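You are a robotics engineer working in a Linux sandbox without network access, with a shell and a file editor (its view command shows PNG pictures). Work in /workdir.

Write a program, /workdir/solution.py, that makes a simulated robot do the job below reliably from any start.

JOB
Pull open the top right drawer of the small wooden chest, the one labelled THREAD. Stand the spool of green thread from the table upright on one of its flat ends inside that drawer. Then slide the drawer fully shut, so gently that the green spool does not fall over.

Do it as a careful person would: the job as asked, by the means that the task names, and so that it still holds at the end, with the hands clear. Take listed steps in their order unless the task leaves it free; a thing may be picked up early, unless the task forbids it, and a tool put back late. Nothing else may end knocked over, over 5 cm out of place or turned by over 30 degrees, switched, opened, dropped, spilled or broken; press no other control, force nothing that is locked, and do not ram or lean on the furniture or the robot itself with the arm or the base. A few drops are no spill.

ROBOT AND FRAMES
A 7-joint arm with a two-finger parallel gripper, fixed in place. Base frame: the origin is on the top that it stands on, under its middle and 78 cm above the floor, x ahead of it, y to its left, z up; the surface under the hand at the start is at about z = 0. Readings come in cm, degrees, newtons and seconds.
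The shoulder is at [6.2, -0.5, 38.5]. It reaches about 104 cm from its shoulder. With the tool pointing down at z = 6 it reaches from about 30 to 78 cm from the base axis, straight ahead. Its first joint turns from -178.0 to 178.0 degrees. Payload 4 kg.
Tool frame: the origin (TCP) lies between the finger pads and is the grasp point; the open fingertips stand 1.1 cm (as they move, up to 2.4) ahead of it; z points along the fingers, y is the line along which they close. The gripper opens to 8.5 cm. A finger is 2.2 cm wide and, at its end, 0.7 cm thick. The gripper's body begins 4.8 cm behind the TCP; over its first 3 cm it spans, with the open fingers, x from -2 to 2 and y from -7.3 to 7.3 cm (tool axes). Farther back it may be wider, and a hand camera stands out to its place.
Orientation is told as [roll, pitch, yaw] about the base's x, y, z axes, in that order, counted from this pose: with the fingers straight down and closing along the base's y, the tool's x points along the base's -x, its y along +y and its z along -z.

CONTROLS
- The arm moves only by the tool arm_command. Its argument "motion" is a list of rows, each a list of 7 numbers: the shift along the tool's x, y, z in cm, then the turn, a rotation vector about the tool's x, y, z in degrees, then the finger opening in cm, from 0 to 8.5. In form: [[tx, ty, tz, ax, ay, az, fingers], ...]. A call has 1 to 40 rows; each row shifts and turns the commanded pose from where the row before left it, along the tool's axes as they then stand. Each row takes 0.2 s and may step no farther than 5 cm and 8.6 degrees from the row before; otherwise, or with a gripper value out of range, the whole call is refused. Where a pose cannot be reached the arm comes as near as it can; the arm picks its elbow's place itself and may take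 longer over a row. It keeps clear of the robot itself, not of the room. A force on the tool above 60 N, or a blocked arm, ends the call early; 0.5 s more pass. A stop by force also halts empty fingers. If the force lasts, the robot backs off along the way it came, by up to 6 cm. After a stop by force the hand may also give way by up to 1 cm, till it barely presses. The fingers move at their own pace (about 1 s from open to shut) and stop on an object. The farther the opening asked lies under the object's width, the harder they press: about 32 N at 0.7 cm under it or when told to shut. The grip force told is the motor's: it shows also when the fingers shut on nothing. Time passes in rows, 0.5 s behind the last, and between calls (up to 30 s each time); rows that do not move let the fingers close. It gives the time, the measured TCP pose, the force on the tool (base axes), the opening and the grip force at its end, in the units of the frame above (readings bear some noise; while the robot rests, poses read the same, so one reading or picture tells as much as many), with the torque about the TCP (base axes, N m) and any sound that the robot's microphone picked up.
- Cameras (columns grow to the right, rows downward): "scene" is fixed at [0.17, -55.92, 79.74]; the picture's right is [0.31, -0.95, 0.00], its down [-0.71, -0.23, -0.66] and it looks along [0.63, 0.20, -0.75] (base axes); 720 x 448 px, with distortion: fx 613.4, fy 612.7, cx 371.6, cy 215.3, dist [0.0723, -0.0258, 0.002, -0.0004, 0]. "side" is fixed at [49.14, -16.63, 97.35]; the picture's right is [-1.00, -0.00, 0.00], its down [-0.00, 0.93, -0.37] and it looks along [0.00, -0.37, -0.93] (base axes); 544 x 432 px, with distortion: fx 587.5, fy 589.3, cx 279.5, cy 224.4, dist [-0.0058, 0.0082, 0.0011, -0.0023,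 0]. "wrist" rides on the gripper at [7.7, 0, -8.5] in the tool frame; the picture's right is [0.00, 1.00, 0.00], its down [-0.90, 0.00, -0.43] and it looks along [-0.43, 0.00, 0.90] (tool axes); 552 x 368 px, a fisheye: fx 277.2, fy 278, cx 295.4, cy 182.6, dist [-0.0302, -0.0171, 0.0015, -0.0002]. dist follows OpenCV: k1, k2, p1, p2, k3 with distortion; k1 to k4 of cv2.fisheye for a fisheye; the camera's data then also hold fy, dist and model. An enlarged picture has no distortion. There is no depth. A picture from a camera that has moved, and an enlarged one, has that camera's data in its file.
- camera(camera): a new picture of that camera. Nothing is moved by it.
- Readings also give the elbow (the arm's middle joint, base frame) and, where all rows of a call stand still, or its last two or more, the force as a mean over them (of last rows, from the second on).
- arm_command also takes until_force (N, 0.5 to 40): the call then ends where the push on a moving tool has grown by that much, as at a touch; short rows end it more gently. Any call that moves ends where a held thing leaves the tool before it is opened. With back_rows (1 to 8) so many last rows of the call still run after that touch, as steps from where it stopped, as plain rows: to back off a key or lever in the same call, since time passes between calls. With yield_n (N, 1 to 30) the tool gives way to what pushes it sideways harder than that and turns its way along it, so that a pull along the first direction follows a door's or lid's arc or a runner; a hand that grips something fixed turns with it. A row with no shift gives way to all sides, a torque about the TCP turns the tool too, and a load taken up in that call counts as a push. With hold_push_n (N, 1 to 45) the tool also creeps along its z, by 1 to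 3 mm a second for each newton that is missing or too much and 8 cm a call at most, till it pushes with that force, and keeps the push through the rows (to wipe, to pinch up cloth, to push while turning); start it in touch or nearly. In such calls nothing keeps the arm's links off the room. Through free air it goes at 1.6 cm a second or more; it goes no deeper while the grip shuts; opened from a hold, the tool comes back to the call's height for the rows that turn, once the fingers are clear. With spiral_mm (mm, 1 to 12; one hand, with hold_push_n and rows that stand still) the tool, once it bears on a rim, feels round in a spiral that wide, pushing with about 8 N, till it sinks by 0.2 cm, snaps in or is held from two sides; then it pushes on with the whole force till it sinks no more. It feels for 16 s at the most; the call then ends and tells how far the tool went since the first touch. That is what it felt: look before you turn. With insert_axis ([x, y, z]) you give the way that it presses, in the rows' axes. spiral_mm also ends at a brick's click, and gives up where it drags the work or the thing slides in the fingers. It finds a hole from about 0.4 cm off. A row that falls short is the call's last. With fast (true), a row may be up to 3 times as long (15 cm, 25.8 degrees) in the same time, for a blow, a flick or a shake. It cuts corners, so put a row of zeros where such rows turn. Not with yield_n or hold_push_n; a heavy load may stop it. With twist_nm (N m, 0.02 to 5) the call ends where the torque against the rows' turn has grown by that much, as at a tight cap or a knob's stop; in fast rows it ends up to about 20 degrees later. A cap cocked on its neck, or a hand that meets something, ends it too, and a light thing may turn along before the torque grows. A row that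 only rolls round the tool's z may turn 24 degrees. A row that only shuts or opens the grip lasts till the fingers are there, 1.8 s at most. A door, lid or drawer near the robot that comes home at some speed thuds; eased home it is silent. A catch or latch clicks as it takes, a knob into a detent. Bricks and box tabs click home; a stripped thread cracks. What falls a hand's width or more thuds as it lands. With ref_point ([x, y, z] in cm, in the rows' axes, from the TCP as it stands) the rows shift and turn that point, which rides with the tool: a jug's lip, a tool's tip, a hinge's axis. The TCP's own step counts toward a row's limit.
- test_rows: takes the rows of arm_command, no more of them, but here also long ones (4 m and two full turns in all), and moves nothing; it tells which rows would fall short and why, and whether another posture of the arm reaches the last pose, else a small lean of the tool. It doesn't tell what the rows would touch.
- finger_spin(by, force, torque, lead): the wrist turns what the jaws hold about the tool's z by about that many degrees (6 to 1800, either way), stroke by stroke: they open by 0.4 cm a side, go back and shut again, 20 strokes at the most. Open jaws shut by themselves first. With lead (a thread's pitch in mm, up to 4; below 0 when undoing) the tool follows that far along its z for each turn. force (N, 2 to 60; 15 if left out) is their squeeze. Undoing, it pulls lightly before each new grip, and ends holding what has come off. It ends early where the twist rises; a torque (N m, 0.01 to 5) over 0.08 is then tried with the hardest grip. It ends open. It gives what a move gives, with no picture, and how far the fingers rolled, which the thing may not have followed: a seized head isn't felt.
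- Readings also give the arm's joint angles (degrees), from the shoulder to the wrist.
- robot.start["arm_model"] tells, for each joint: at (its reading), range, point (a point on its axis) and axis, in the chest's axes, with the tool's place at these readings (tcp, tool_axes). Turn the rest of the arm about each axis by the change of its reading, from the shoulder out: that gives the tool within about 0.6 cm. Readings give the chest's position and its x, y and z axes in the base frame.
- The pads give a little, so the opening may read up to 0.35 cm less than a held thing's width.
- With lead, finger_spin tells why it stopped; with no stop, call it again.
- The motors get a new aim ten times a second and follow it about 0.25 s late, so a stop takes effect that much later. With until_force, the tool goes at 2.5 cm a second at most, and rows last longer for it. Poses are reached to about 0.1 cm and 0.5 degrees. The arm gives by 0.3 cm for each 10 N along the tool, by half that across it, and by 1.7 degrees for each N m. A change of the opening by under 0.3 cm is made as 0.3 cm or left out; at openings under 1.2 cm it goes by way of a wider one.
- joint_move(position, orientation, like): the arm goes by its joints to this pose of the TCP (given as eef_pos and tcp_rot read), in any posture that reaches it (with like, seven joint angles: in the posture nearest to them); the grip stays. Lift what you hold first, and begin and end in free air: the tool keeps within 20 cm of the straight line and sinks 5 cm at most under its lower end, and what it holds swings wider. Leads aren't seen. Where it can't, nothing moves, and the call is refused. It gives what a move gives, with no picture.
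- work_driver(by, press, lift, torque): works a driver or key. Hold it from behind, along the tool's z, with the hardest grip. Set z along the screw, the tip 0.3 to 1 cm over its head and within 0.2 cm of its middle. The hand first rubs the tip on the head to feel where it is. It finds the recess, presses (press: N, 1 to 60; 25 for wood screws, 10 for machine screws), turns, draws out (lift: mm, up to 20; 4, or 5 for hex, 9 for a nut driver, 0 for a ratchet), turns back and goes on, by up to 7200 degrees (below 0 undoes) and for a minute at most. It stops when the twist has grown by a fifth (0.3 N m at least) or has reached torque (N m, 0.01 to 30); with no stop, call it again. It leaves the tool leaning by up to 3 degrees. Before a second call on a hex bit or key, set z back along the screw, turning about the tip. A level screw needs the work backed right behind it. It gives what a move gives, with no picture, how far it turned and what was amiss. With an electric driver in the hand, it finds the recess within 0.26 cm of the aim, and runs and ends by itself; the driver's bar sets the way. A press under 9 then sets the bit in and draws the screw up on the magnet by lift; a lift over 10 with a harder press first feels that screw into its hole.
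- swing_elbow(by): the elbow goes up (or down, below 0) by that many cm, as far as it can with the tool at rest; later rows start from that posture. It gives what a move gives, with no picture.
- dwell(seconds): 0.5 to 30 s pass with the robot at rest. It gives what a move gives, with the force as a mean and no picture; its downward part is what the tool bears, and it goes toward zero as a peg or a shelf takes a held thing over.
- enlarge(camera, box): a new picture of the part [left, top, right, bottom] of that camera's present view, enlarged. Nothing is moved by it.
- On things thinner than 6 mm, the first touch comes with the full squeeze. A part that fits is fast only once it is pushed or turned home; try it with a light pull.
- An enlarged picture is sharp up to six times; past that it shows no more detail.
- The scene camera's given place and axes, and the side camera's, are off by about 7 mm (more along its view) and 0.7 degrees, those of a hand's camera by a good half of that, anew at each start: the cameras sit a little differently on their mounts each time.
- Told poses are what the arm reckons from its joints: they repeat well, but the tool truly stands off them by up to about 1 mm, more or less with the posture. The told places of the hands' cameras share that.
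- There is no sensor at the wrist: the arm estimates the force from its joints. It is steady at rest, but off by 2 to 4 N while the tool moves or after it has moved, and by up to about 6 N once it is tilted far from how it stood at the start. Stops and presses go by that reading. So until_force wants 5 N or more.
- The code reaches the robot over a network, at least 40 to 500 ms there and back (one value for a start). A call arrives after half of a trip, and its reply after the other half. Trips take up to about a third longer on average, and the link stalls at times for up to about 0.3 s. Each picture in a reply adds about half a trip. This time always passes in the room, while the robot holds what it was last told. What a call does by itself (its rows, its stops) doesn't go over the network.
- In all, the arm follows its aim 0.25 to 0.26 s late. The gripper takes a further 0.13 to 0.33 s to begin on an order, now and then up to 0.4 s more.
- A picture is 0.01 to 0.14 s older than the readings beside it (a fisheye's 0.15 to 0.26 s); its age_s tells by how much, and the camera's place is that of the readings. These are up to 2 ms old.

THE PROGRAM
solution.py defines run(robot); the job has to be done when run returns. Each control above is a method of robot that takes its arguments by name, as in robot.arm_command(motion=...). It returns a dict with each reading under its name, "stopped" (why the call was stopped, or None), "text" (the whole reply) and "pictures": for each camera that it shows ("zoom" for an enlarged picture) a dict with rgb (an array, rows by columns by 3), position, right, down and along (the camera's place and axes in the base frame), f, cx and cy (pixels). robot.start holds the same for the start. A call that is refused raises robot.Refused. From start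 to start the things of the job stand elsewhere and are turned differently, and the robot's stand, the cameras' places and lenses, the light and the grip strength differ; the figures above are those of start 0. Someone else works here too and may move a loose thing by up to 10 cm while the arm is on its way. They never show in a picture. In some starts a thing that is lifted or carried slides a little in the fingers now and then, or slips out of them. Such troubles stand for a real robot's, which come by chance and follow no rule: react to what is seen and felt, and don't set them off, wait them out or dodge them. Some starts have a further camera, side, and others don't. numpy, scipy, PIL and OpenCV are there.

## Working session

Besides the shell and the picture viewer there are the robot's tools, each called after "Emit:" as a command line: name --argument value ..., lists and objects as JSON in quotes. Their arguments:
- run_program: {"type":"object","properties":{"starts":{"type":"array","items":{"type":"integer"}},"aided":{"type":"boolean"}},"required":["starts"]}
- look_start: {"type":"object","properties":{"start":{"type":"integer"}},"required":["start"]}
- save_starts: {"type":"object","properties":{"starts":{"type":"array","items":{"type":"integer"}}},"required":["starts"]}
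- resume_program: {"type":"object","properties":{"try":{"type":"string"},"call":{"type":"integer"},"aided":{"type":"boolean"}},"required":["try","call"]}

Start 0 reads:
time: 0.0
eef_pos: [59.22, -1.63, 26.03]
tcp_rot: [0.0, 0.0, 0.0]
force: [0.0, 0.0, 0.0]
wrist_torque: [0.0, 0.0, 0.0]
gripper_width: 8.53
finger_force: 0.1
joint angles: [23.9, 43.3, 46.9, 82.1, -32.5, 68.7, -152.9]
elbow: [33.0, 11.11, 68.81]
chest position: [-0.0, -0.01, 38.49]
chest axes: [[1.0, -0.0004, 0.0], [0.0004, 1.0, 0.0], [0.0, 0.0, 1.0]]
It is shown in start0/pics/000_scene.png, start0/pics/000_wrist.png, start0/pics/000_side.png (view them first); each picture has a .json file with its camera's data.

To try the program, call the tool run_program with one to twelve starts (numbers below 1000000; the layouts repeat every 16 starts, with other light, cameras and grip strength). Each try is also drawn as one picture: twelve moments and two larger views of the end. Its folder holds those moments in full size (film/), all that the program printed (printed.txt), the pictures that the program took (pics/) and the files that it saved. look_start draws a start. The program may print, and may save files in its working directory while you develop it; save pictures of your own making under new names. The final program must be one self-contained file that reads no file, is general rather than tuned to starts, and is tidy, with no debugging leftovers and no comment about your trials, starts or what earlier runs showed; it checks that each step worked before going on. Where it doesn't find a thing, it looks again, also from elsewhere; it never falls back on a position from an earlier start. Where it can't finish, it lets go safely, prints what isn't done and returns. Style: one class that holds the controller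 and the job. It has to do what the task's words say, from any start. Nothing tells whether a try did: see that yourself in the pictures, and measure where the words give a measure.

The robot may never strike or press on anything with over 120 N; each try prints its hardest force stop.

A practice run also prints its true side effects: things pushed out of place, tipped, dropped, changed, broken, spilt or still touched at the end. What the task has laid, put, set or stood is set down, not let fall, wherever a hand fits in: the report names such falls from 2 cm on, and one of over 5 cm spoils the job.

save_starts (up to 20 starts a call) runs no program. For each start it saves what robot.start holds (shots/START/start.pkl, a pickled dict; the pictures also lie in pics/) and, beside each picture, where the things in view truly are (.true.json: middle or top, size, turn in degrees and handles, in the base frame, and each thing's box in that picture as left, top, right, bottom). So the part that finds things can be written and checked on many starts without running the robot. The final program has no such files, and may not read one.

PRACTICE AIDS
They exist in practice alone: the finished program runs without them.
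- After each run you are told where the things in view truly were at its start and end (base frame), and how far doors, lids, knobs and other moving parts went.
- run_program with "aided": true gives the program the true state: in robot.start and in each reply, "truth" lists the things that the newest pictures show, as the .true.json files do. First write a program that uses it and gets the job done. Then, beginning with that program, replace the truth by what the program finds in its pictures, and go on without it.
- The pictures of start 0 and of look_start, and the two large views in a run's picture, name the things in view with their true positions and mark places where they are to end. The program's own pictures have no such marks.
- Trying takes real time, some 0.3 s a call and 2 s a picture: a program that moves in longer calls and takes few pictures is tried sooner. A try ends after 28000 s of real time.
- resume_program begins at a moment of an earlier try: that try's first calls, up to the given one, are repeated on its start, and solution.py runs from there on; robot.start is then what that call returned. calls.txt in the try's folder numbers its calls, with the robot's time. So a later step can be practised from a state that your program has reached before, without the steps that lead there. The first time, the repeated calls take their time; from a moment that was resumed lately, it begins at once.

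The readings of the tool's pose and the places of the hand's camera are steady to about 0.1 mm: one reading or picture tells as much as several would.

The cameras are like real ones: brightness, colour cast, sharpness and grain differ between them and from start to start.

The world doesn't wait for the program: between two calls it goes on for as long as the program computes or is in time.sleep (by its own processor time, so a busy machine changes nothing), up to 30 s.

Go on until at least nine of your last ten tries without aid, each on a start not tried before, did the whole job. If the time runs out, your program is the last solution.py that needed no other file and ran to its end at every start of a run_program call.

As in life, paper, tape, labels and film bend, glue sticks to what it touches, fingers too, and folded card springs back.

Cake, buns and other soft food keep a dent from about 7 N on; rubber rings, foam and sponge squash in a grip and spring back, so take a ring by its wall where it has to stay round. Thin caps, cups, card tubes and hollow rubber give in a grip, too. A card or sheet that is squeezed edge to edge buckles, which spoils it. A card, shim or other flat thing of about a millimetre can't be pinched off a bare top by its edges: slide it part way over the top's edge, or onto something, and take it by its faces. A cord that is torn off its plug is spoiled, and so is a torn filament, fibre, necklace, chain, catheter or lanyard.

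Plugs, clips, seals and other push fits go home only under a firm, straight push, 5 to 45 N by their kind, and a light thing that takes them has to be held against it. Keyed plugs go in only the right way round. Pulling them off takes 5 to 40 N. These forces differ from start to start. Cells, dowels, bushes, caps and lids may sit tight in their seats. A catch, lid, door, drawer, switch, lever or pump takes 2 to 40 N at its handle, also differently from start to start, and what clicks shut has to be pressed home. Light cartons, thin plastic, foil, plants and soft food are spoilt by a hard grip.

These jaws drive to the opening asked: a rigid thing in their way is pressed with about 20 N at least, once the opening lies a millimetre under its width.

```bash
cd /workdir; ls -laR . | head -50; for f in start0/pics/*.json; do echo $f; cat $f; echo; done; nproc; free -g; python3 -c "import cv2, numpy, scipy, sys; print(cv2.__version__, numpy.__version__, scipy.__version__, sys.version)"
```

```text
.:
total 16
drwxr-xr-x  4 agent agent 4096 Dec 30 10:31 .
drwxr-xr-x 22 root  root  4096 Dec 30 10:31 ..
drwxr-xr-x  2 agent agent 4096 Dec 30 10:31 pics
drwxr-xr-x  3 agent agent 4096 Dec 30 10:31 start0

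./pics:
total 8
drwxr-xr-x 2 agent agent 4096 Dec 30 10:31 .
drwxr-xr-x 4 agent agent 4096 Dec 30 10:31 ..

./start0:
total 12
drwxr-xr-x 3 agent agent 4096 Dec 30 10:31 .
drwxr-xr-x 4 agent agent 4096 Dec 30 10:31 ..
drwxr-xr-x 2 agent agent 4096 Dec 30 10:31 pics

./start0/pics:
total 1132
drwxr-xr-x 2 agent agent   4096 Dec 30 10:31 .
drwxr-xr-x 3 agent agent   4096 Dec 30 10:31 ..
-rw-r--r-- 1 agent agent    272 Jan  1  1970 000_scene.json
-rw-r--r-- 1 agent agent 481999 Jan  1  1970 000_scene.png
-rw-r--r-- 1 agent agent    273 Jan  1  1970 000_side.json
-rw-r--r-- 1 agent agent 362532 Jan  1  1970 000_side.png
-rw-r--r-- 1 agent agent    272 Jan  1  1970 000_wrist.json
-rw-r--r-- 1 agent agent 286755 Jan  1  1970 000_wrist.png
start0/pics/000_scene.json
{"position": [0.17, -55.92, 79.74], "right": [0.3074, -0.9516, 0.0], "down": [-0.7147, -0.2309, -0.6602], "along": [0.6282, 0.203, -0.7511], "f": 613.4, "cx": 371.6, "cy": 215.3, "fy": 612.7, "dist": [0.0723, -0.0258, 0.002, -0.0004, 0], "model": "radial", "age_s": 0.076}
start0/pics/000_side.json
{"position": [49.14, -16.63, 97.35], "right": [-1.0, -0.0049, 0.0], "down": [-0.0045, 0.9271, -0.3747], "along": [0.0018, -0.3747, -0.9271], "f": 587.5, "cx": 279.5, "cy": 224.4, "fy": 589.3, "dist": [-0.0058, 0.0082, 0.0011, -0.0023, 0], "model": "radial", "age_s": 0.071}
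start0/pics/000_wrist.json
{"position": [51.52, -1.61, 34.53], "right": [-0.0003, 1.0, -0.0029], "down": [0.9031, 0.0015, 0.4294], "along": [0.4294, -0.0025, -0.9031], "f": 277.2, "cx": 295.4, "cy": 182.6, "fy": 278.0, "dist": [-0.0302, -0.0171, 0.0015, -0.0002], "model": "fisheye", "age_s": 0.222}
2
               total        used        free      shared  buff/cache   available
Mem:               3           0           3           0           0           3
Swap:              0           0           0
4.12.0 2.3.5 1.16.1 3.13.15 (main, Aug  5 2026, 12:25:43) [GCC 15.3.0]
```

View /workdir/start0/pics/000_scene.png

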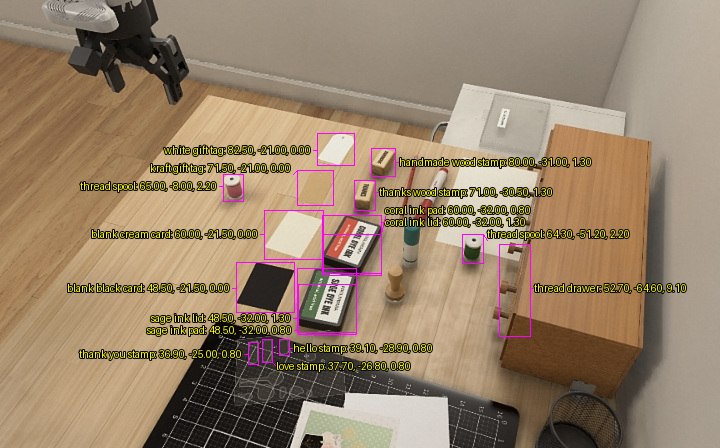

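View /workdir/start0/pics/000_wrist.png

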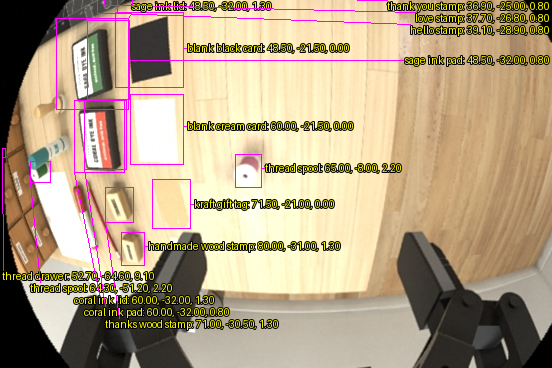

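View /workdir/start0/pics/000_side.png

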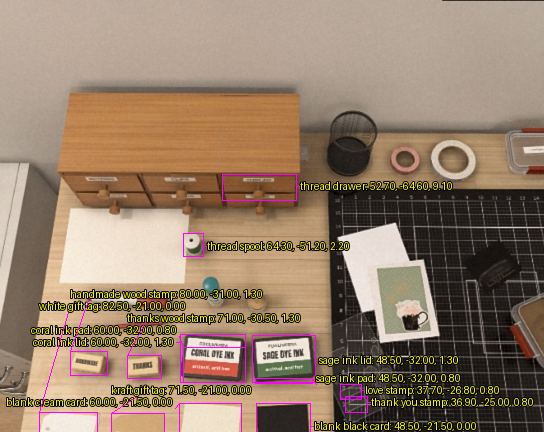

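Emit:
save_starts --starts '[0,1,2,3,4,5,6,7,8,9,10,11,12,13,14,15]'

```text
shots/0: start.pkl, pics/000_scene.true.json, pics/000_wrist.true.json, pics/000_side.true.json
shots/1: start.pkl, pics/000_scene.true.json, pics/000_wrist.true.json, pics/000_side.true.json
shots/2: start.pkl, pics/000_scene.true.json, pics/000_wrist.true.json, pics/000_side.true.json
shots/3: start.pkl, pics/000_scene.true.json, pics/000_wrist.true.json, pics/000_side.true.json
shots/4: start.pkl, pics/000_scene.true.json, pics/000_wrist.true.json, pics/000_side.true.json
shots/5: start.pkl, pics/000_scene.true.json, pics/000_wrist.true.json, pics/000_side.true.json
shots/6: start.pkl, pics/000_scene.true.json, pics/000_wrist.true.json, pics/000_side.true.json
shots/7: start.pkl, pics/000_scene.true.json, pics/000_wrist.true.json, pics/000_side.true.json
shots/8: start.pkl, pics/000_scene.true.json, pics/000_wrist.true.json, pics/000_side.true.json
shots/9: start.pkl, pics/000_scene.true.json, pics/000_wrist.true.json, pics/000_side.true.json
shots/10: start.pkl, pics/000_scene.true.json, pics/000_wrist.true.json, pics/000_side.true.json
shots/11: start.pkl, pics/000_scene.true.json, pics/000_wrist.true.json, pics/000_side.true.json
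shots/12: start.pkl, pics/000_scene.true.json, pics/000_wrist.true.json, pics/000_side.true.json
shots/13: start.pkl, pics/000_scene.true.json, pics/000_wrist.true.json, pics/000_side.true.json
shots/14: start.pkl, pics/000_scene.true.json, pics/000_wrist.true.json, pics/000_side.true.json
shots/15: start.pkl, pics/000_scene.true.json, pics/000_wrist.true.json, pics/000_side.true.json
```

Emit:
look_start --start 1

```text
time: 0.0
eef_pos: [34.27, -35.19, 24.77]
tcp_rot: [0.0, 0.1, 0.0]
force: [0.0, 0.0, 0.0]
wrist_torque: [0.0, 0.0, 0.0]
gripper_width: 8.51
finger_force: 0.1
joint angles: [-48.3, 29.1, 4.4, 99.2, -2.7, 51.8, -126.1]
elbow: [19.22, -15.7, 75.19]
chest position: [-0.0, 0.0, 38.47]
chest axes: [[1.0, -0.0004, 0.0], [0.0004, 1.0, 0.0], [0.0, 0.0, 1.0]]
pictures: runs/002_start1/pics/000_scene.png, runs/002_start1/pics/000_wrist.png, runs/002_start1/pics/000_side.png
```

```bash
cd /workdir; ls -R shots/0 runs | head -40; python3 -c "
import pickle, json
s=pickle.load(open('shots/0/start.pkl','rb'))
for k,v in s.items():
    if k=='pictures':
        for c,p in v.items():
            print(c,{a:(b.shape if hasattr(b,'shape') else b) for a,b in p.items()})
    else: print(k,repr(v))
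"; cat shots/0/pics/000_scene.true.json
```

```text
runs:
002_start1

runs/002_start1:
pics

runs/002_start1/pics:
000_scene.json
000_scene.png
000_side.json
000_side.png
000_wrist.json
000_wrist.png

shots/0:
pics
start.pkl

shots/0/pics:
000_scene.json
000_scene.png
000_scene.true.json
000_side.json
000_side.png
000_side.true.json
000_wrist.json
000_wrist.png
000_wrist.true.json
stopped None
text 'time: 0.0\neef_pos: [59.22, -1.63, 26.03]\ntcp_rot: [0.0, 0.0, 0.0]\nforce: [0.0, 0.0, 0.0]\nwrist_torque: [0.0, 0.0, 0.0]\ngripper_width: 8.53\nfinger_force: 0.1\njoint angles: [23.9, 43.3, 46.9, 82.1, -32.5, 68.7, -152.9]\nelbow: [33.0, 11.11, 68.81]\nchest position: [-0.0, -0.01, 38.49]\nchest axes: [[1.0, -0.0004, 0.0], [0.0004, 1.0, 0.0], [0.0, 0.0, 1.0]]'
time 0.0
eef_pos [59.22, -1.63, 26.03]
tcp_rot [0.0, 0.0, 0.0]
force [0.0, 0.0, 0.0]
wrist_torque [0.0, 0.0, 0.0]
gripper_width 8.53
finger_force 0.1
joint angles [23.9, 43.3, 46.9, 82.1, -32.5, 68.7, -152.9]
elbow [33.0, 11.11, 68.81]
chest position [-0.0, -0.01, 38.49]
chest axes [[1.0, -0.0004, 0.0], [0.0004, 1.0, 0.0], [0.0, 0.0, 1.0]]
scene {'position': (3,), 'right': (3,), 'down': (3,), 'along': (3,), 'f': 613.4, 'cx': 371.6, 'cy': 215.3, 'fy': 612.7, 'dist': (5,), 'model': 'radial', 'age_s': 0.076, 'rgb': (448, 720, 3)}
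wrist {'position': (3,), 'right': (3,), 'down': (3,), 'along': (3,), 'f': 277.2, 'cx': 295.4, 'cy': 182.6, 'fy': 278.0, 'dist': (4,), 'model': 'fisheye', 'age_s': 0.222, 'rgb': (368, 552, 3)}
side {'position': (3,), 'right': (3,), 'down': (3,), 'along': (3,), 'f': 587.5, 'cx': 279.5, 'cy': 224.4, 'fy': 589.3, 'dist': (5,), 'model': 'radial', 'age_s': 0.071, 'rgb': (432, 544, 3)}
arm_model {'at': [23.89, 43.34, 46.92, 82.07, -32.52, 68.67, -152.89], 'range': [[-175.0, 175.0], [-126.0, 126.0], [-175.0, 175.0], [2.0, 145.0], [-175.0, 175.0], [-117.0, 117.0], [-175.0, 175.0]], 'point': [[6.0, 0.0, -12.83], [6.22, -0.49, 0.0], [19.68, 4.77, 15.3], [33.01, 11.16, 30.29], [50.43, 2.85, 22.38], [59.23, -1.62, 18.53], [59.23, -1.61, 1.78]], 'axis': [[0.0, 0.0, 1.0], [-0.405, 0.9143, 0.0], [-0.6275, -0.2779, -0.7273], [0.2092, 0.8396, -0.5013], [-0.8294, 0.4239, 0.3639], [0.4549, 0.8906, -0.0007], [0.0005, 0.0005, 1.0]], 'slides': [False, False, False, False, False, False, False], 'tcp': [59.22, -1.62, -12.42], 'tool_axes': [[-1.0, -0.001, 0.0005], [-0.001, 1.0, -0.0005], [-0.0005, -0.0005, -1.0]]}
{"time_s": 0.0, "things": [{"name": "thread drawer", "centre": [52.7, -64.6, 9.1], "handles": [[52.7, -57.2, 9.7]], "moves": "slides", "axis": [0.0, 1.0, 0.0], "now": 0.0, "shut_open": [0.0, 10.5], "box": [499, 244, 530, 336]}, {"name": "thread spool", "centre": [64.3, -51.2, 2.2], "size": [2.8, 2.8, 4.3], "yaw": 76.0, "tilt": 0, "foot_top_z": [0.0, 4.3], "box": [462, 234, 483, 263]}, {"name": "thread spool", "centre": [65.0, -8.0, 2.2], "size": [2.8, 2.8, 4.3], "yaw": 180.0, "tilt": 0, "foot_top_z": [0.0, 4.3], "box": [223, 174, 243, 201]}, {"name": "blank cream card", "centre": [60.0, -21.5, 0.0], "corners": [[64.2, -25.1, 0.0], [64.7, -18.5, 0.0], [55.7, -17.9, 0.0], [55.3, -24.5, 0.0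]], "top_z": 0.0, "own_corners": [[64.7, -18.5, 0.0], [55.7, -17.9, 0.0], [55.3, -24.5, 0.0], [64.2, -25.1, 0.0]], "lies_open": 1.0, "box": [264, 210, 323, 259]}, {"name": "blank black card", "centre": [48.5, -21.5, 0.0], "corners": [[44.6, -25.0, 0.0], [52.8, -24.6, 0.0], [52.4, -18.0, 0.0], [44.2, -18.4, 0.0]], "top_z": 0.0, "own_corners": [[52.4, -18.0, 0.0], [44.2, -18.4, 0.0], [44.6, -25.0, 0.0], [52.8, -24.6, 0.0]], "lies_open": 1.0, "box": [236, 262, 294, 312]}, {"name": "kraft gift tag", "centre": [71.5, -21.0, 0.0], "corners": [[67.5, -23.6, 0.0], [75.8, -22.1, 0.0], [75.6, -19.4, 0.0], [67.1, -19.0, 0.0]], "top_z": 0.0, "own_corners": [[74.1, -18.5, 0.0], [67.1, -19.0, 0.0], [67.5, -23.6, 0.0], [74.4, -23.1, 0.0]], "lies_open": 1.0, "box": [297, 170, 333, 205]}, {"name": "coral ink lid", "centre": [60.0, -32.0, 1.3], "size": [9.8, 6.8, 1.4], "yaw": 176.0, "tilt": 0, "foot_top_z": [0.6, 2.0], "box": [322, 215, 381, 273]}, {"name": "coral ink pad", "centre": [60.0, -32.0, 0.8], "size": [9.8, 6.8, 1.5], "yaw": 176.0, "tilt": 0, "foot_top_z": [0.0, 1.5], "box": [323, 234, 381, 275]}, {"name": "thanks wood stamp", "centre": [71.0, -30.5, 1.3], "size": [5.0, 2.8, 2.6], "yaw": -174.0, "tilt": 0, "foot_top_z": [0.0, 2.6], "box": [354, 180, 375, 210]}, {"name": "white gift tag", "centre": [82.5, -21.0, 0.0], "corners": [[86.6, -22.7, 0.0], [86.8, -20.1, 0.0], [78.5, -18.4, 0.0], [78.1, -23.0, 0.0]], "top_z": 0.0, "own_corners": [[85.5, -19.0, 0.0], [78.5, -18.4, 0.0], [78.1, -23.0, 0.0], [85.1, -23.6, 0.0]], "lies_open": 1.0, "box": [317, 133, 354, 165]}, {"name": "sage ink lid", "centre": [48.5, -32.0, 1.3], "size": [9.8, 6.8, 1.4], "yaw": -175.0, "tilt": 0, "foot_top_z": [0.6, 2.0], "box": [297, 268, 356, 332]}, {"name": "thank you stamp", "centre": [36.9, -25.0, 0.8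], "size": [3.4, 2.3, 0.3], "yaw": 180.0, "tilt": 0, "foot_top_z": [0.7, 1.0], "box": [248, 342, 258, 364]}, {"name": "sage ink pad", "centre": [48.5, -32.0, 0.8], "size": [9.8, 6.8, 1.5], "yaw": -175.0, "tilt": 0, "foot_top_z": [0.0, 1.5], "box": [298, 284, 356, 334]}, {"name": "love stamp", "centre": [37.7, -26.8, 0.8], "size": [3.4, 2.3, 0.3], "yaw": 180.0, "tilt": 0, "foot_top_z": [0.7, 1.0], "box": [262, 339, 272, 362]}, {"name": "hello stamp", "centre": [39.1, -28.9, 0.8], "size": [2.4, 1.8, 0.3], "yaw": 180.0, "tilt": 0, "foot_top_z": [0.7, 1.0], "box": [279, 339, 289, 355]}, {"name": "handmade wood stamp", "centre": [80.0, -31.0, 1.3], "size": [5.0, 2.8, 2.6], "yaw": 172.0, "tilt": 0, "foot_top_z": [0.0, 2.6], "box": [371, 148, 395, 176]}]}
```

```bash
cd /workdir; cat > summ.py <<'E'
import pickle, json, sys, glob, os
for s in sorted(int(os.path.basename(d)) for d in glob.glob('shots/*')):
    st=pickle.load(open(f'shots/{s}/start.pkl','rb'))
    th={}
    for c in st['pictures']:
        for t in json.load(open(f'shots/{s}/pics/000_{c}.true.json'))['things']:
            th[(t['name'],tuple(t['centre']))]=t
    print(s, st['eef_pos'], st['tcp_rot'], list(st['pictures']), 'scene',st['pictures']['scene']['position'], st['pictures']['scene']['rgb'].shape, 'chest', st['chest position'])
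    for (n,c),t in th.items():
        if 'drawer' in n: print('    ',n,c,t['handles'],t['axis'],t['now'],t['shut_open'])
        if 'spool' in n: print('    ',n,c,t['size'],t['tilt'],t['foot_top_z'])
E
python3 summ.py
```

```text
0 [59.22, -1.63, 26.03] [0.0, 0.0, 0.0] ['scene', 'wrist', 'side'] scene [  0.17 -55.92  79.74] (448, 720, 3) chest [-0.0, -0.01, 38.49]
     thread drawer (52.7, -64.6, 9.1) [[52.7, -57.2, 9.7]] [0.0, 1.0, 0.0] 0.0 [0.0, 10.5]
     thread spool (64.3, -51.2, 2.2) [2.8, 2.8, 4.3] 0 [0.0, 4.3]
     thread spool (65.0, -8.0, 2.2) [2.8, 2.8, 4.3] 0 [0.0, 4.3]
1 [34.27, -35.19, 24.77] [0.0, 0.1, 0.0] ['scene', 'wrist', 'side'] scene [51.64 10.9  62.26] (448, 720, 3) chest [-0.0, 0.0, 38.47]
     thread drawer (52.7, -64.6, 9.1) [[52.7, -57.2, 9.7]] [0.0, 1.0, 0.0] 0.0 [0.0, 10.5]
     thread spool (42.6, -43.5, 2.2) [2.8, 2.8, 4.3] 0 [0.0, 4.3]Traceback (most recent call last):
  File "/workdir/summ.py", line 7, in <module>
    th[(t['name'],tuple(t['centre']))]=t
                        ~^^^^^^^^^^
KeyError: 'centre'
```

```bash
cd /workdir; mkdir -p view; python3 -c "
import cv2, numpy as np
for cam,name in (('scene','a'),('side','b'),('wrist','c')):
  for part in range(2):
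    ims=[]
    for s in range(part*8,part*8+8):
        im=cv2.imread(f'shots/{s}/pics/000_{cam}.png')
        im=cv2.resize(im,(640,420),interpolation=cv2.INTER_AREA)
        cv2.putText(im,str(s),(5,25),0,0.9,(0,0,255),2)
        ims.append(im)
    ims.append(ims[0]*0)
    cv2.imwrite(f'view/{cam}{part}.jpg',np.vstack([np.hstack(ims[i*3:i*3+3]) for i in range(3)]),[1,90])
"
```

```text
(no output)
```

```bash
cd /workdir; sed -i "s/tuple(t\['centre'\])/tuple(t.get('centre',[]))/" summ.py; python3 summ.py
```

```text
0 [59.22, -1.63, 26.03] [0.0, 0.0, 0.0] ['scene', 'wrist', 'side'] scene [  0.17 -55.92  79.74] (448, 720, 3) chest [-0.0, -0.01, 38.49]
     thread drawer (52.7, -64.6, 9.1) [[52.7, -57.2, 9.7]] [0.0, 1.0, 0.0] 0.0 [0.0, 10.5]
     thread spool (64.3, -51.2, 2.2) [2.8, 2.8, 4.3] 0 [0.0, 4.3]
     thread spool (65.0, -8.0, 2.2) [2.8, 2.8, 4.3] 0 [0.0, 4.3]
1 [34.27, -35.19, 24.77] [0.0, 0.1, 0.0] ['scene', 'wrist', 'side'] scene [51.64 10.9  62.26] (448, 720, 3) chest [-0.0, 0.0, 38.47]
     thread drawer (52.7, -64.6, 9.1) [[52.7, -57.2, 9.7]] [0.0, 1.0, 0.0] 0.0 [0.0, 10.5]
     thread spool (42.6, -43.5, 2.2) [2.8, 2.8, 4.3] 0 [0.0, 4.3]
2 [11.01, -43.26, 33.24] [-0.1, 0.0, 0.1] ['scene', 'wrist', 'side'] scene [ 98.04 -57.36  70.6 ] (448, 720, 3) chest [0.02, 0.01, 38.48]
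     thread drawer (-4.9, -79.4, 9.1) [[0.4, -74.1, 9.7]] [0.71, 0.71, 0.0] 0.0 [0.0, 10.5]
     thread spool (12.5, -77.9, 2.2) [2.8, 2.8, 4.3] 0 [0.0, 4.3]Traceback (most recent call last):
  File "/workdir/summ.py", line 10, in <module>
    if 'drawer' in n: print('    ',n,c,t['handles'],t['axis'],t['now'],t['shut_open'])
                                       ~^^^^^^^^^^^
KeyError: 'handles'
```

View /workdir/view/scene0.jpg

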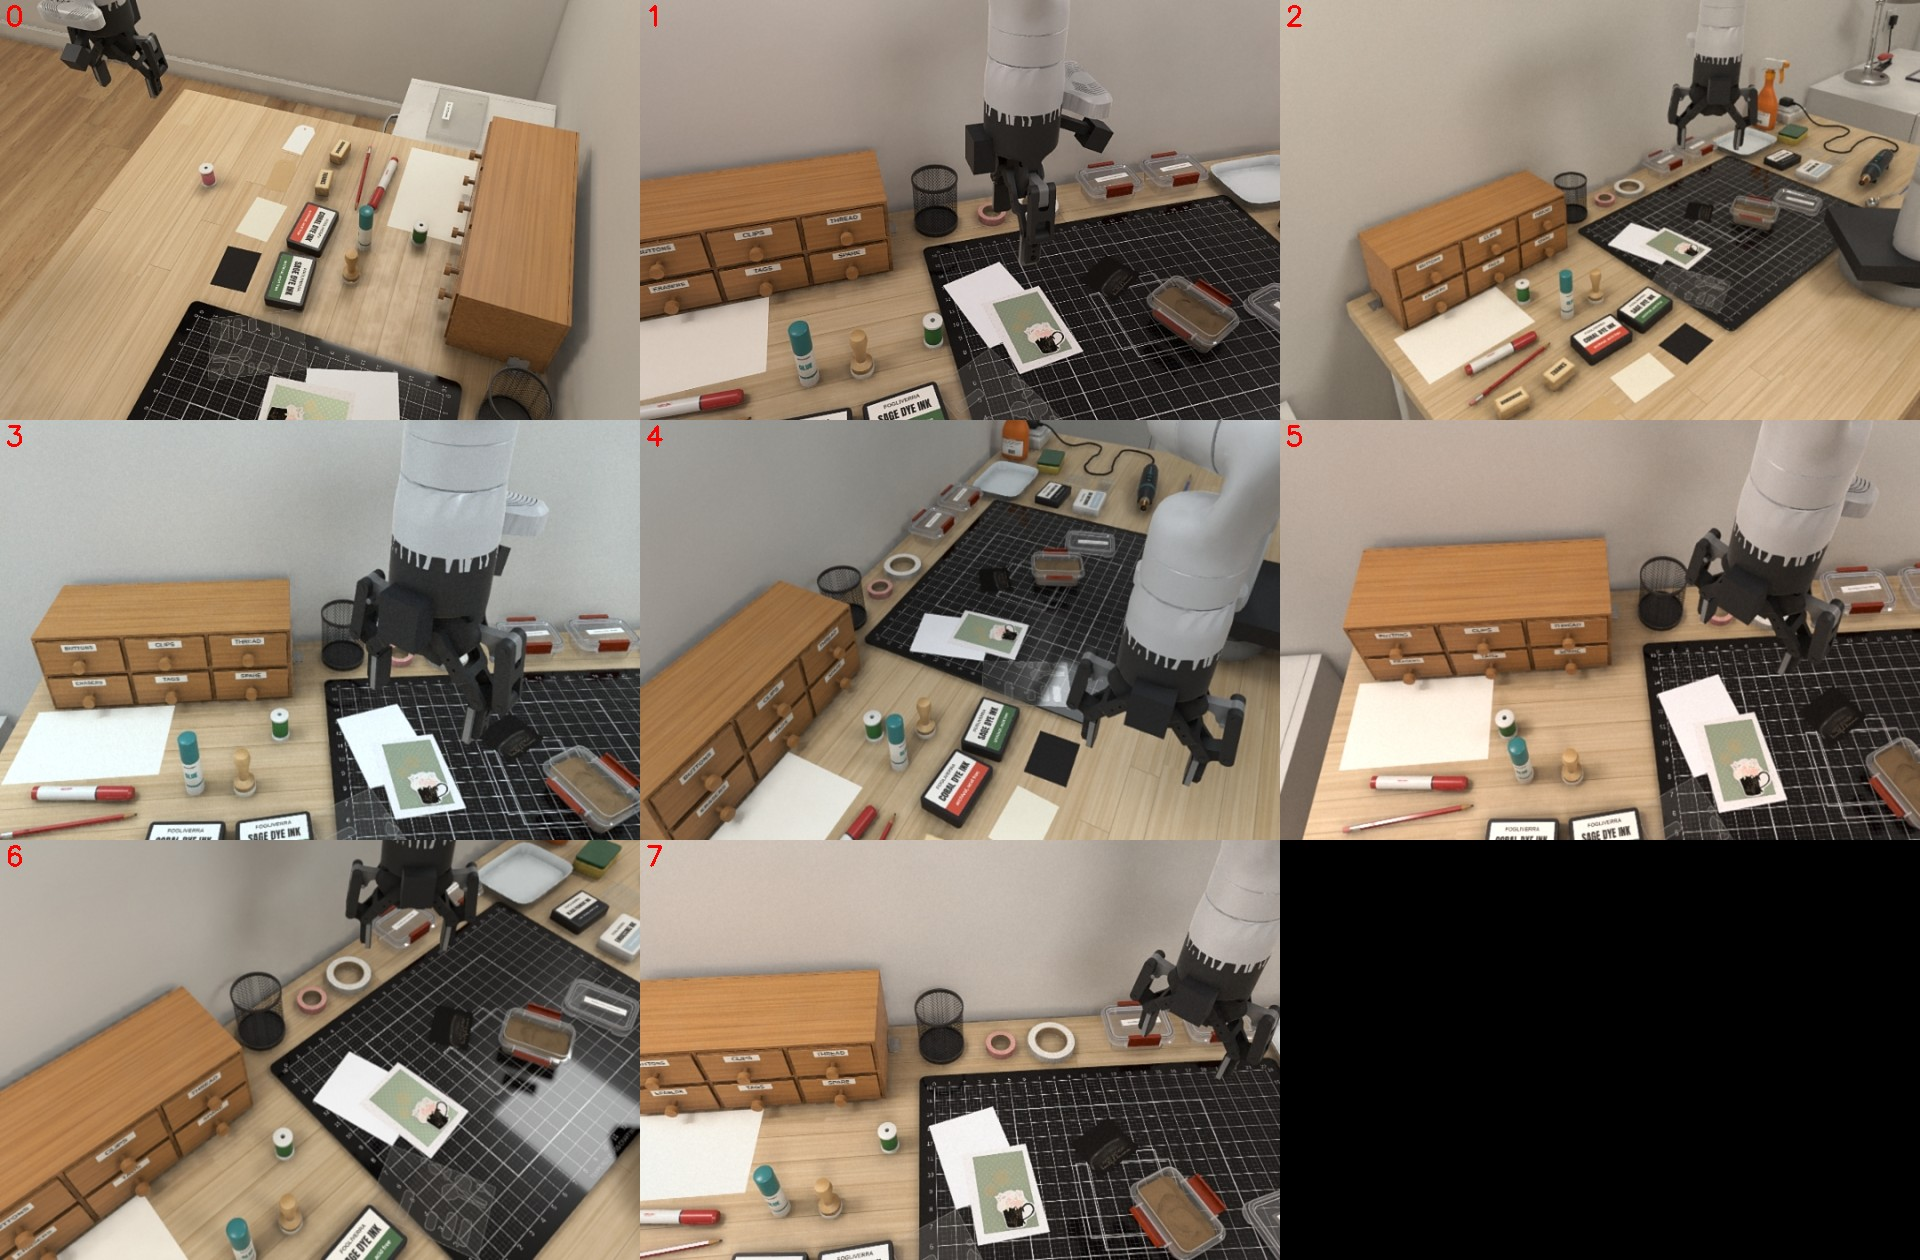

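View /workdir/view/scene1.jpg

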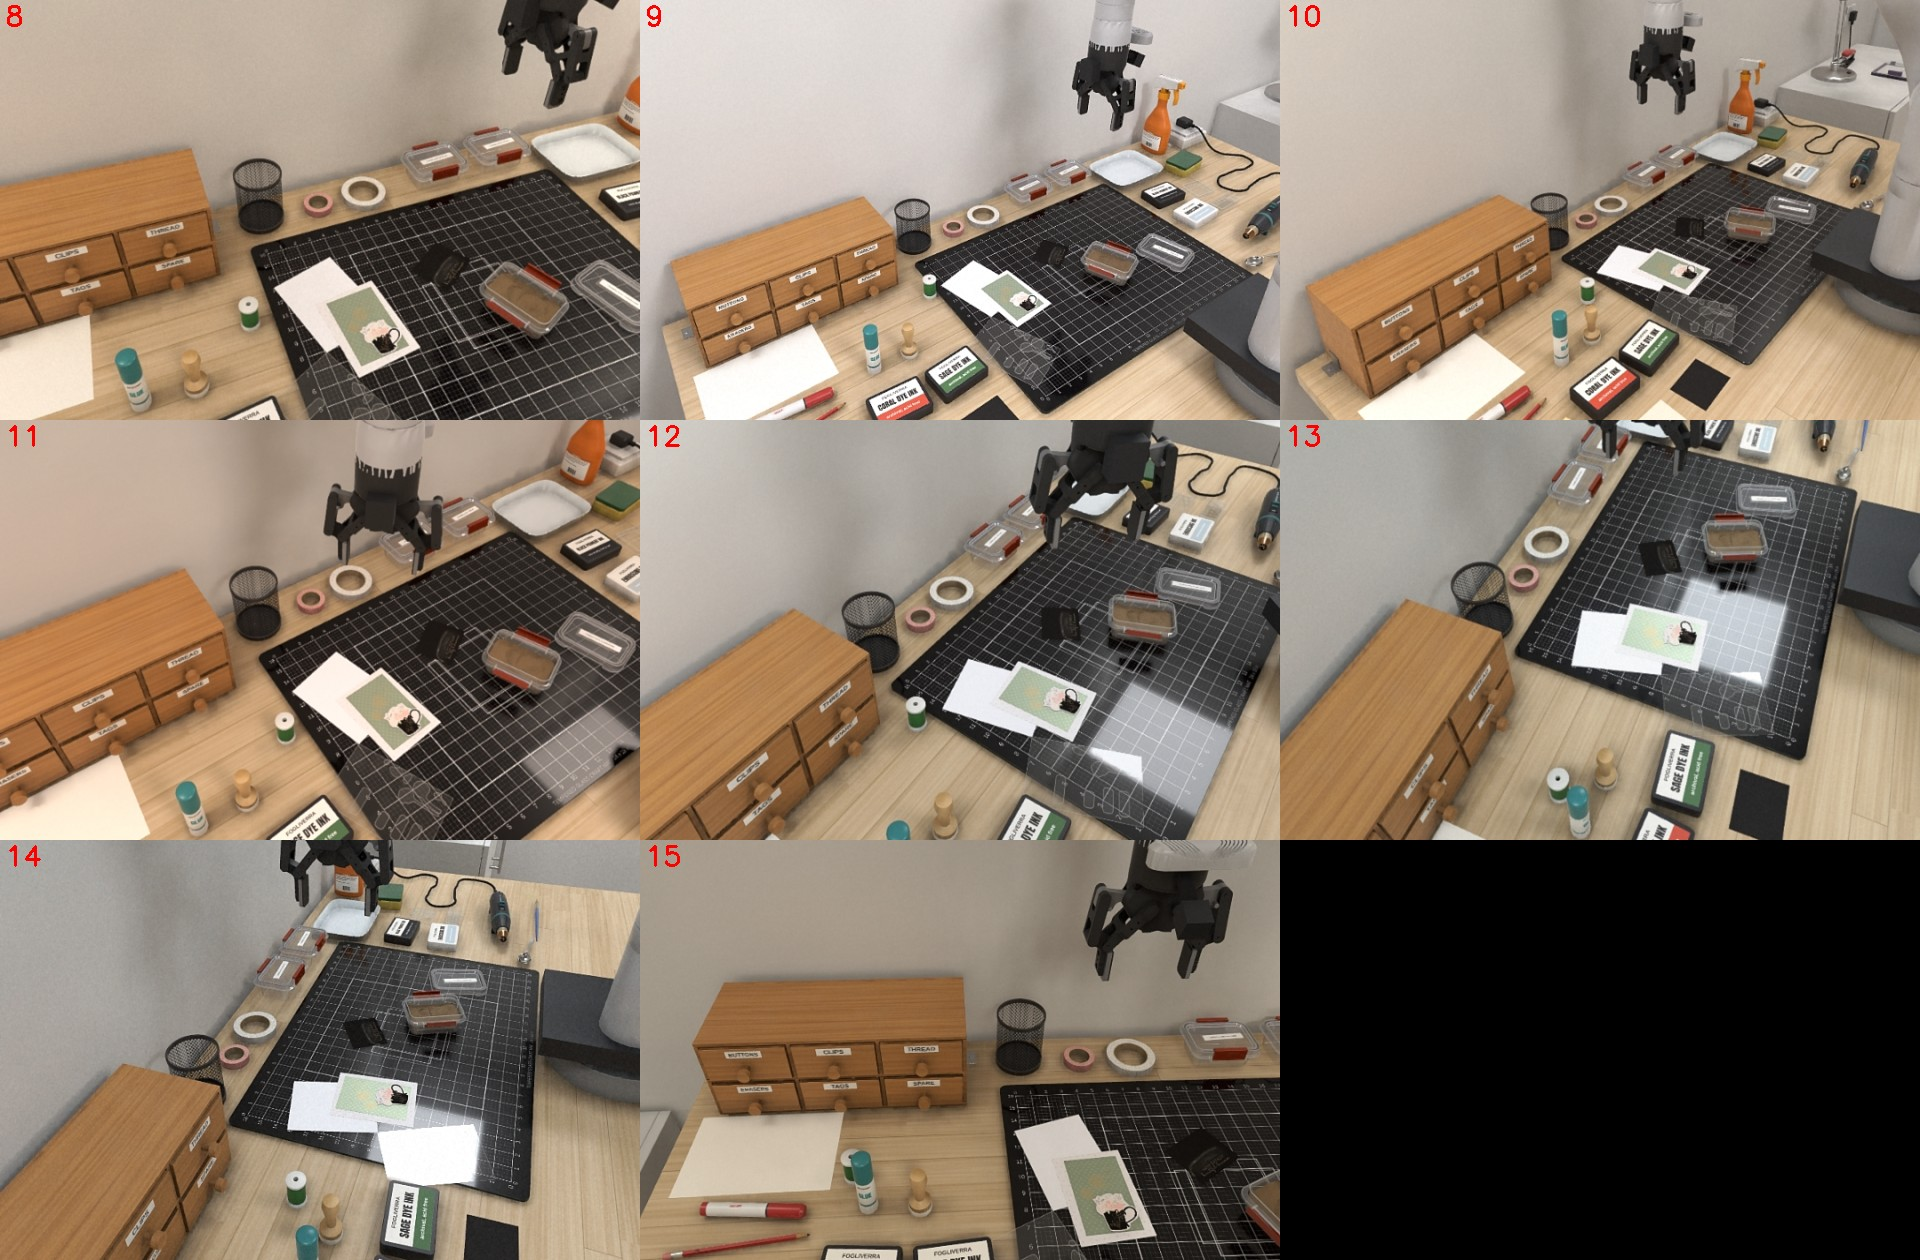

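```bash
cd /workdir; sed -i "s/if 'drawer' in n/if n=='thread drawer'/" summ.py; python3 summ.py; python3 - <<'E'
import json,glob
names={}
for f in glob.glob('/workdir/shots/*/pics/*.true.json'):
    for t in json.load(open(f))['things']:
        names.setdefault(t['name'],t)
print(list(names))
for n in names:
    if 'drawer' in n or 'glue' in n: print(names[n])
E
```

```text
0 [59.22, -1.63, 26.03] [0.0, 0.0, 0.0] ['scene', 'wrist', 'side'] scene [  0.17 -55.92  79.74] (448, 720, 3) chest [-0.0, -0.01, 38.49]
     thread drawer (52.7, -64.6, 9.1) [[52.7, -57.2, 9.7]] [0.0, 1.0, 0.0] 0.0 [0.0, 10.5]
     thread spool (64.3, -51.2, 2.2) [2.8, 2.8, 4.3] 0 [0.0, 4.3]
     thread spool (65.0, -8.0, 2.2) [2.8, 2.8, 4.3] 0 [0.0, 4.3]
1 [34.27, -35.19, 24.77] [0.0, 0.1, 0.0] ['scene', 'wrist', 'side'] scene [51.64 10.9  62.26] (448, 720, 3) chest [-0.0, 0.0, 38.47]
     thread drawer (52.7, -64.6, 9.1) [[52.7, -57.2, 9.7]] [0.0, 1.0, 0.0] 0.0 [0.0, 10.5]
     thread spool (42.6, -43.5, 2.2) [2.8, 2.8, 4.3] 0 [0.0, 4.3]
2 [11.01, -43.26, 33.24] [-0.1, 0.0, 0.1] ['scene', 'wrist', 'side'] scene [ 98.04 -57.36  70.6 ] (448, 720, 3) chest [0.02, 0.01, 38.48]
     thread drawer (-4.9, -79.4, 9.1) [[0.4, -74.1, 9.7]] [0.71, 0.71, 0.0] 0.0 [0.0, 10.5]
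     thread spool (12.5, -77.9, 2.2) [2.8, 2.8, 4.3] 0 [0.0, 4.3]
['thread drawer', 'thread spool', 'thank you stamp', 'love stamp', 'second dandelion stamp', 'big dandelion stamp', 'clear stamp sheet', 'puffball stamp', 'wish stamp', 'sage ink lid', 'blank black card', 'sage ink pad', 'flower mug sticker', 'floral paper panel', 'green dandelion panel', 'right clip', 'champagne powder tub', 'buttons tub left clip', 'left clip', 'black birthday card', 'buttons tub lid', 'spare tub left clip', 'buttons clip tub', 'champagne tub lid', 'buttons tub right clip', 'spare tub lid', 'spare clip tub', 'white tape roll', 'spare tub right clip', 'white card layer', 'ink blending tool', 'glue stick', 'hello stamp', 'pen pot', 'pink tape roll', 'dandelion seed stamp', 'blank cream card', 'kraft gift tag', 'coral ink lid', 'coral ink pad', 'thanks wood stamp', 'white gift tag', 'handmade wood stamp', 'pencil', 'small word stamp']
{'name': 'thread drawer', 'centre': [-4.9, -86.5, 9.1], 'handles': [[0.4, -81.2, 9.7]], 'moves': 'slides', 'axis': [0.71, 0.71, 0.0], 'now': 0.0, 'shut_open': [0.0, 10.5], 'box': [21, 21, 74, 109]}
{'name': 'glue stick', 'centre': [16.3, -68.6, 4.9], 'size': [2.5, 2.4, 9.7], 'yaw': 135.0, 'tilt': 0, 'foot_top_z': [0.0, 9.7], 'box': [162, 208, 197, 247]}Traceback (most recent call last):
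  File "/workdir/summ.py", line 10, in <module>
    if n=='thread drawer': print('    ',n,c,t['handles'],t['axis'],t['now'],t['shut_open'])
                                            ~^^^^^^^^^^^
KeyError: 'handles'
```

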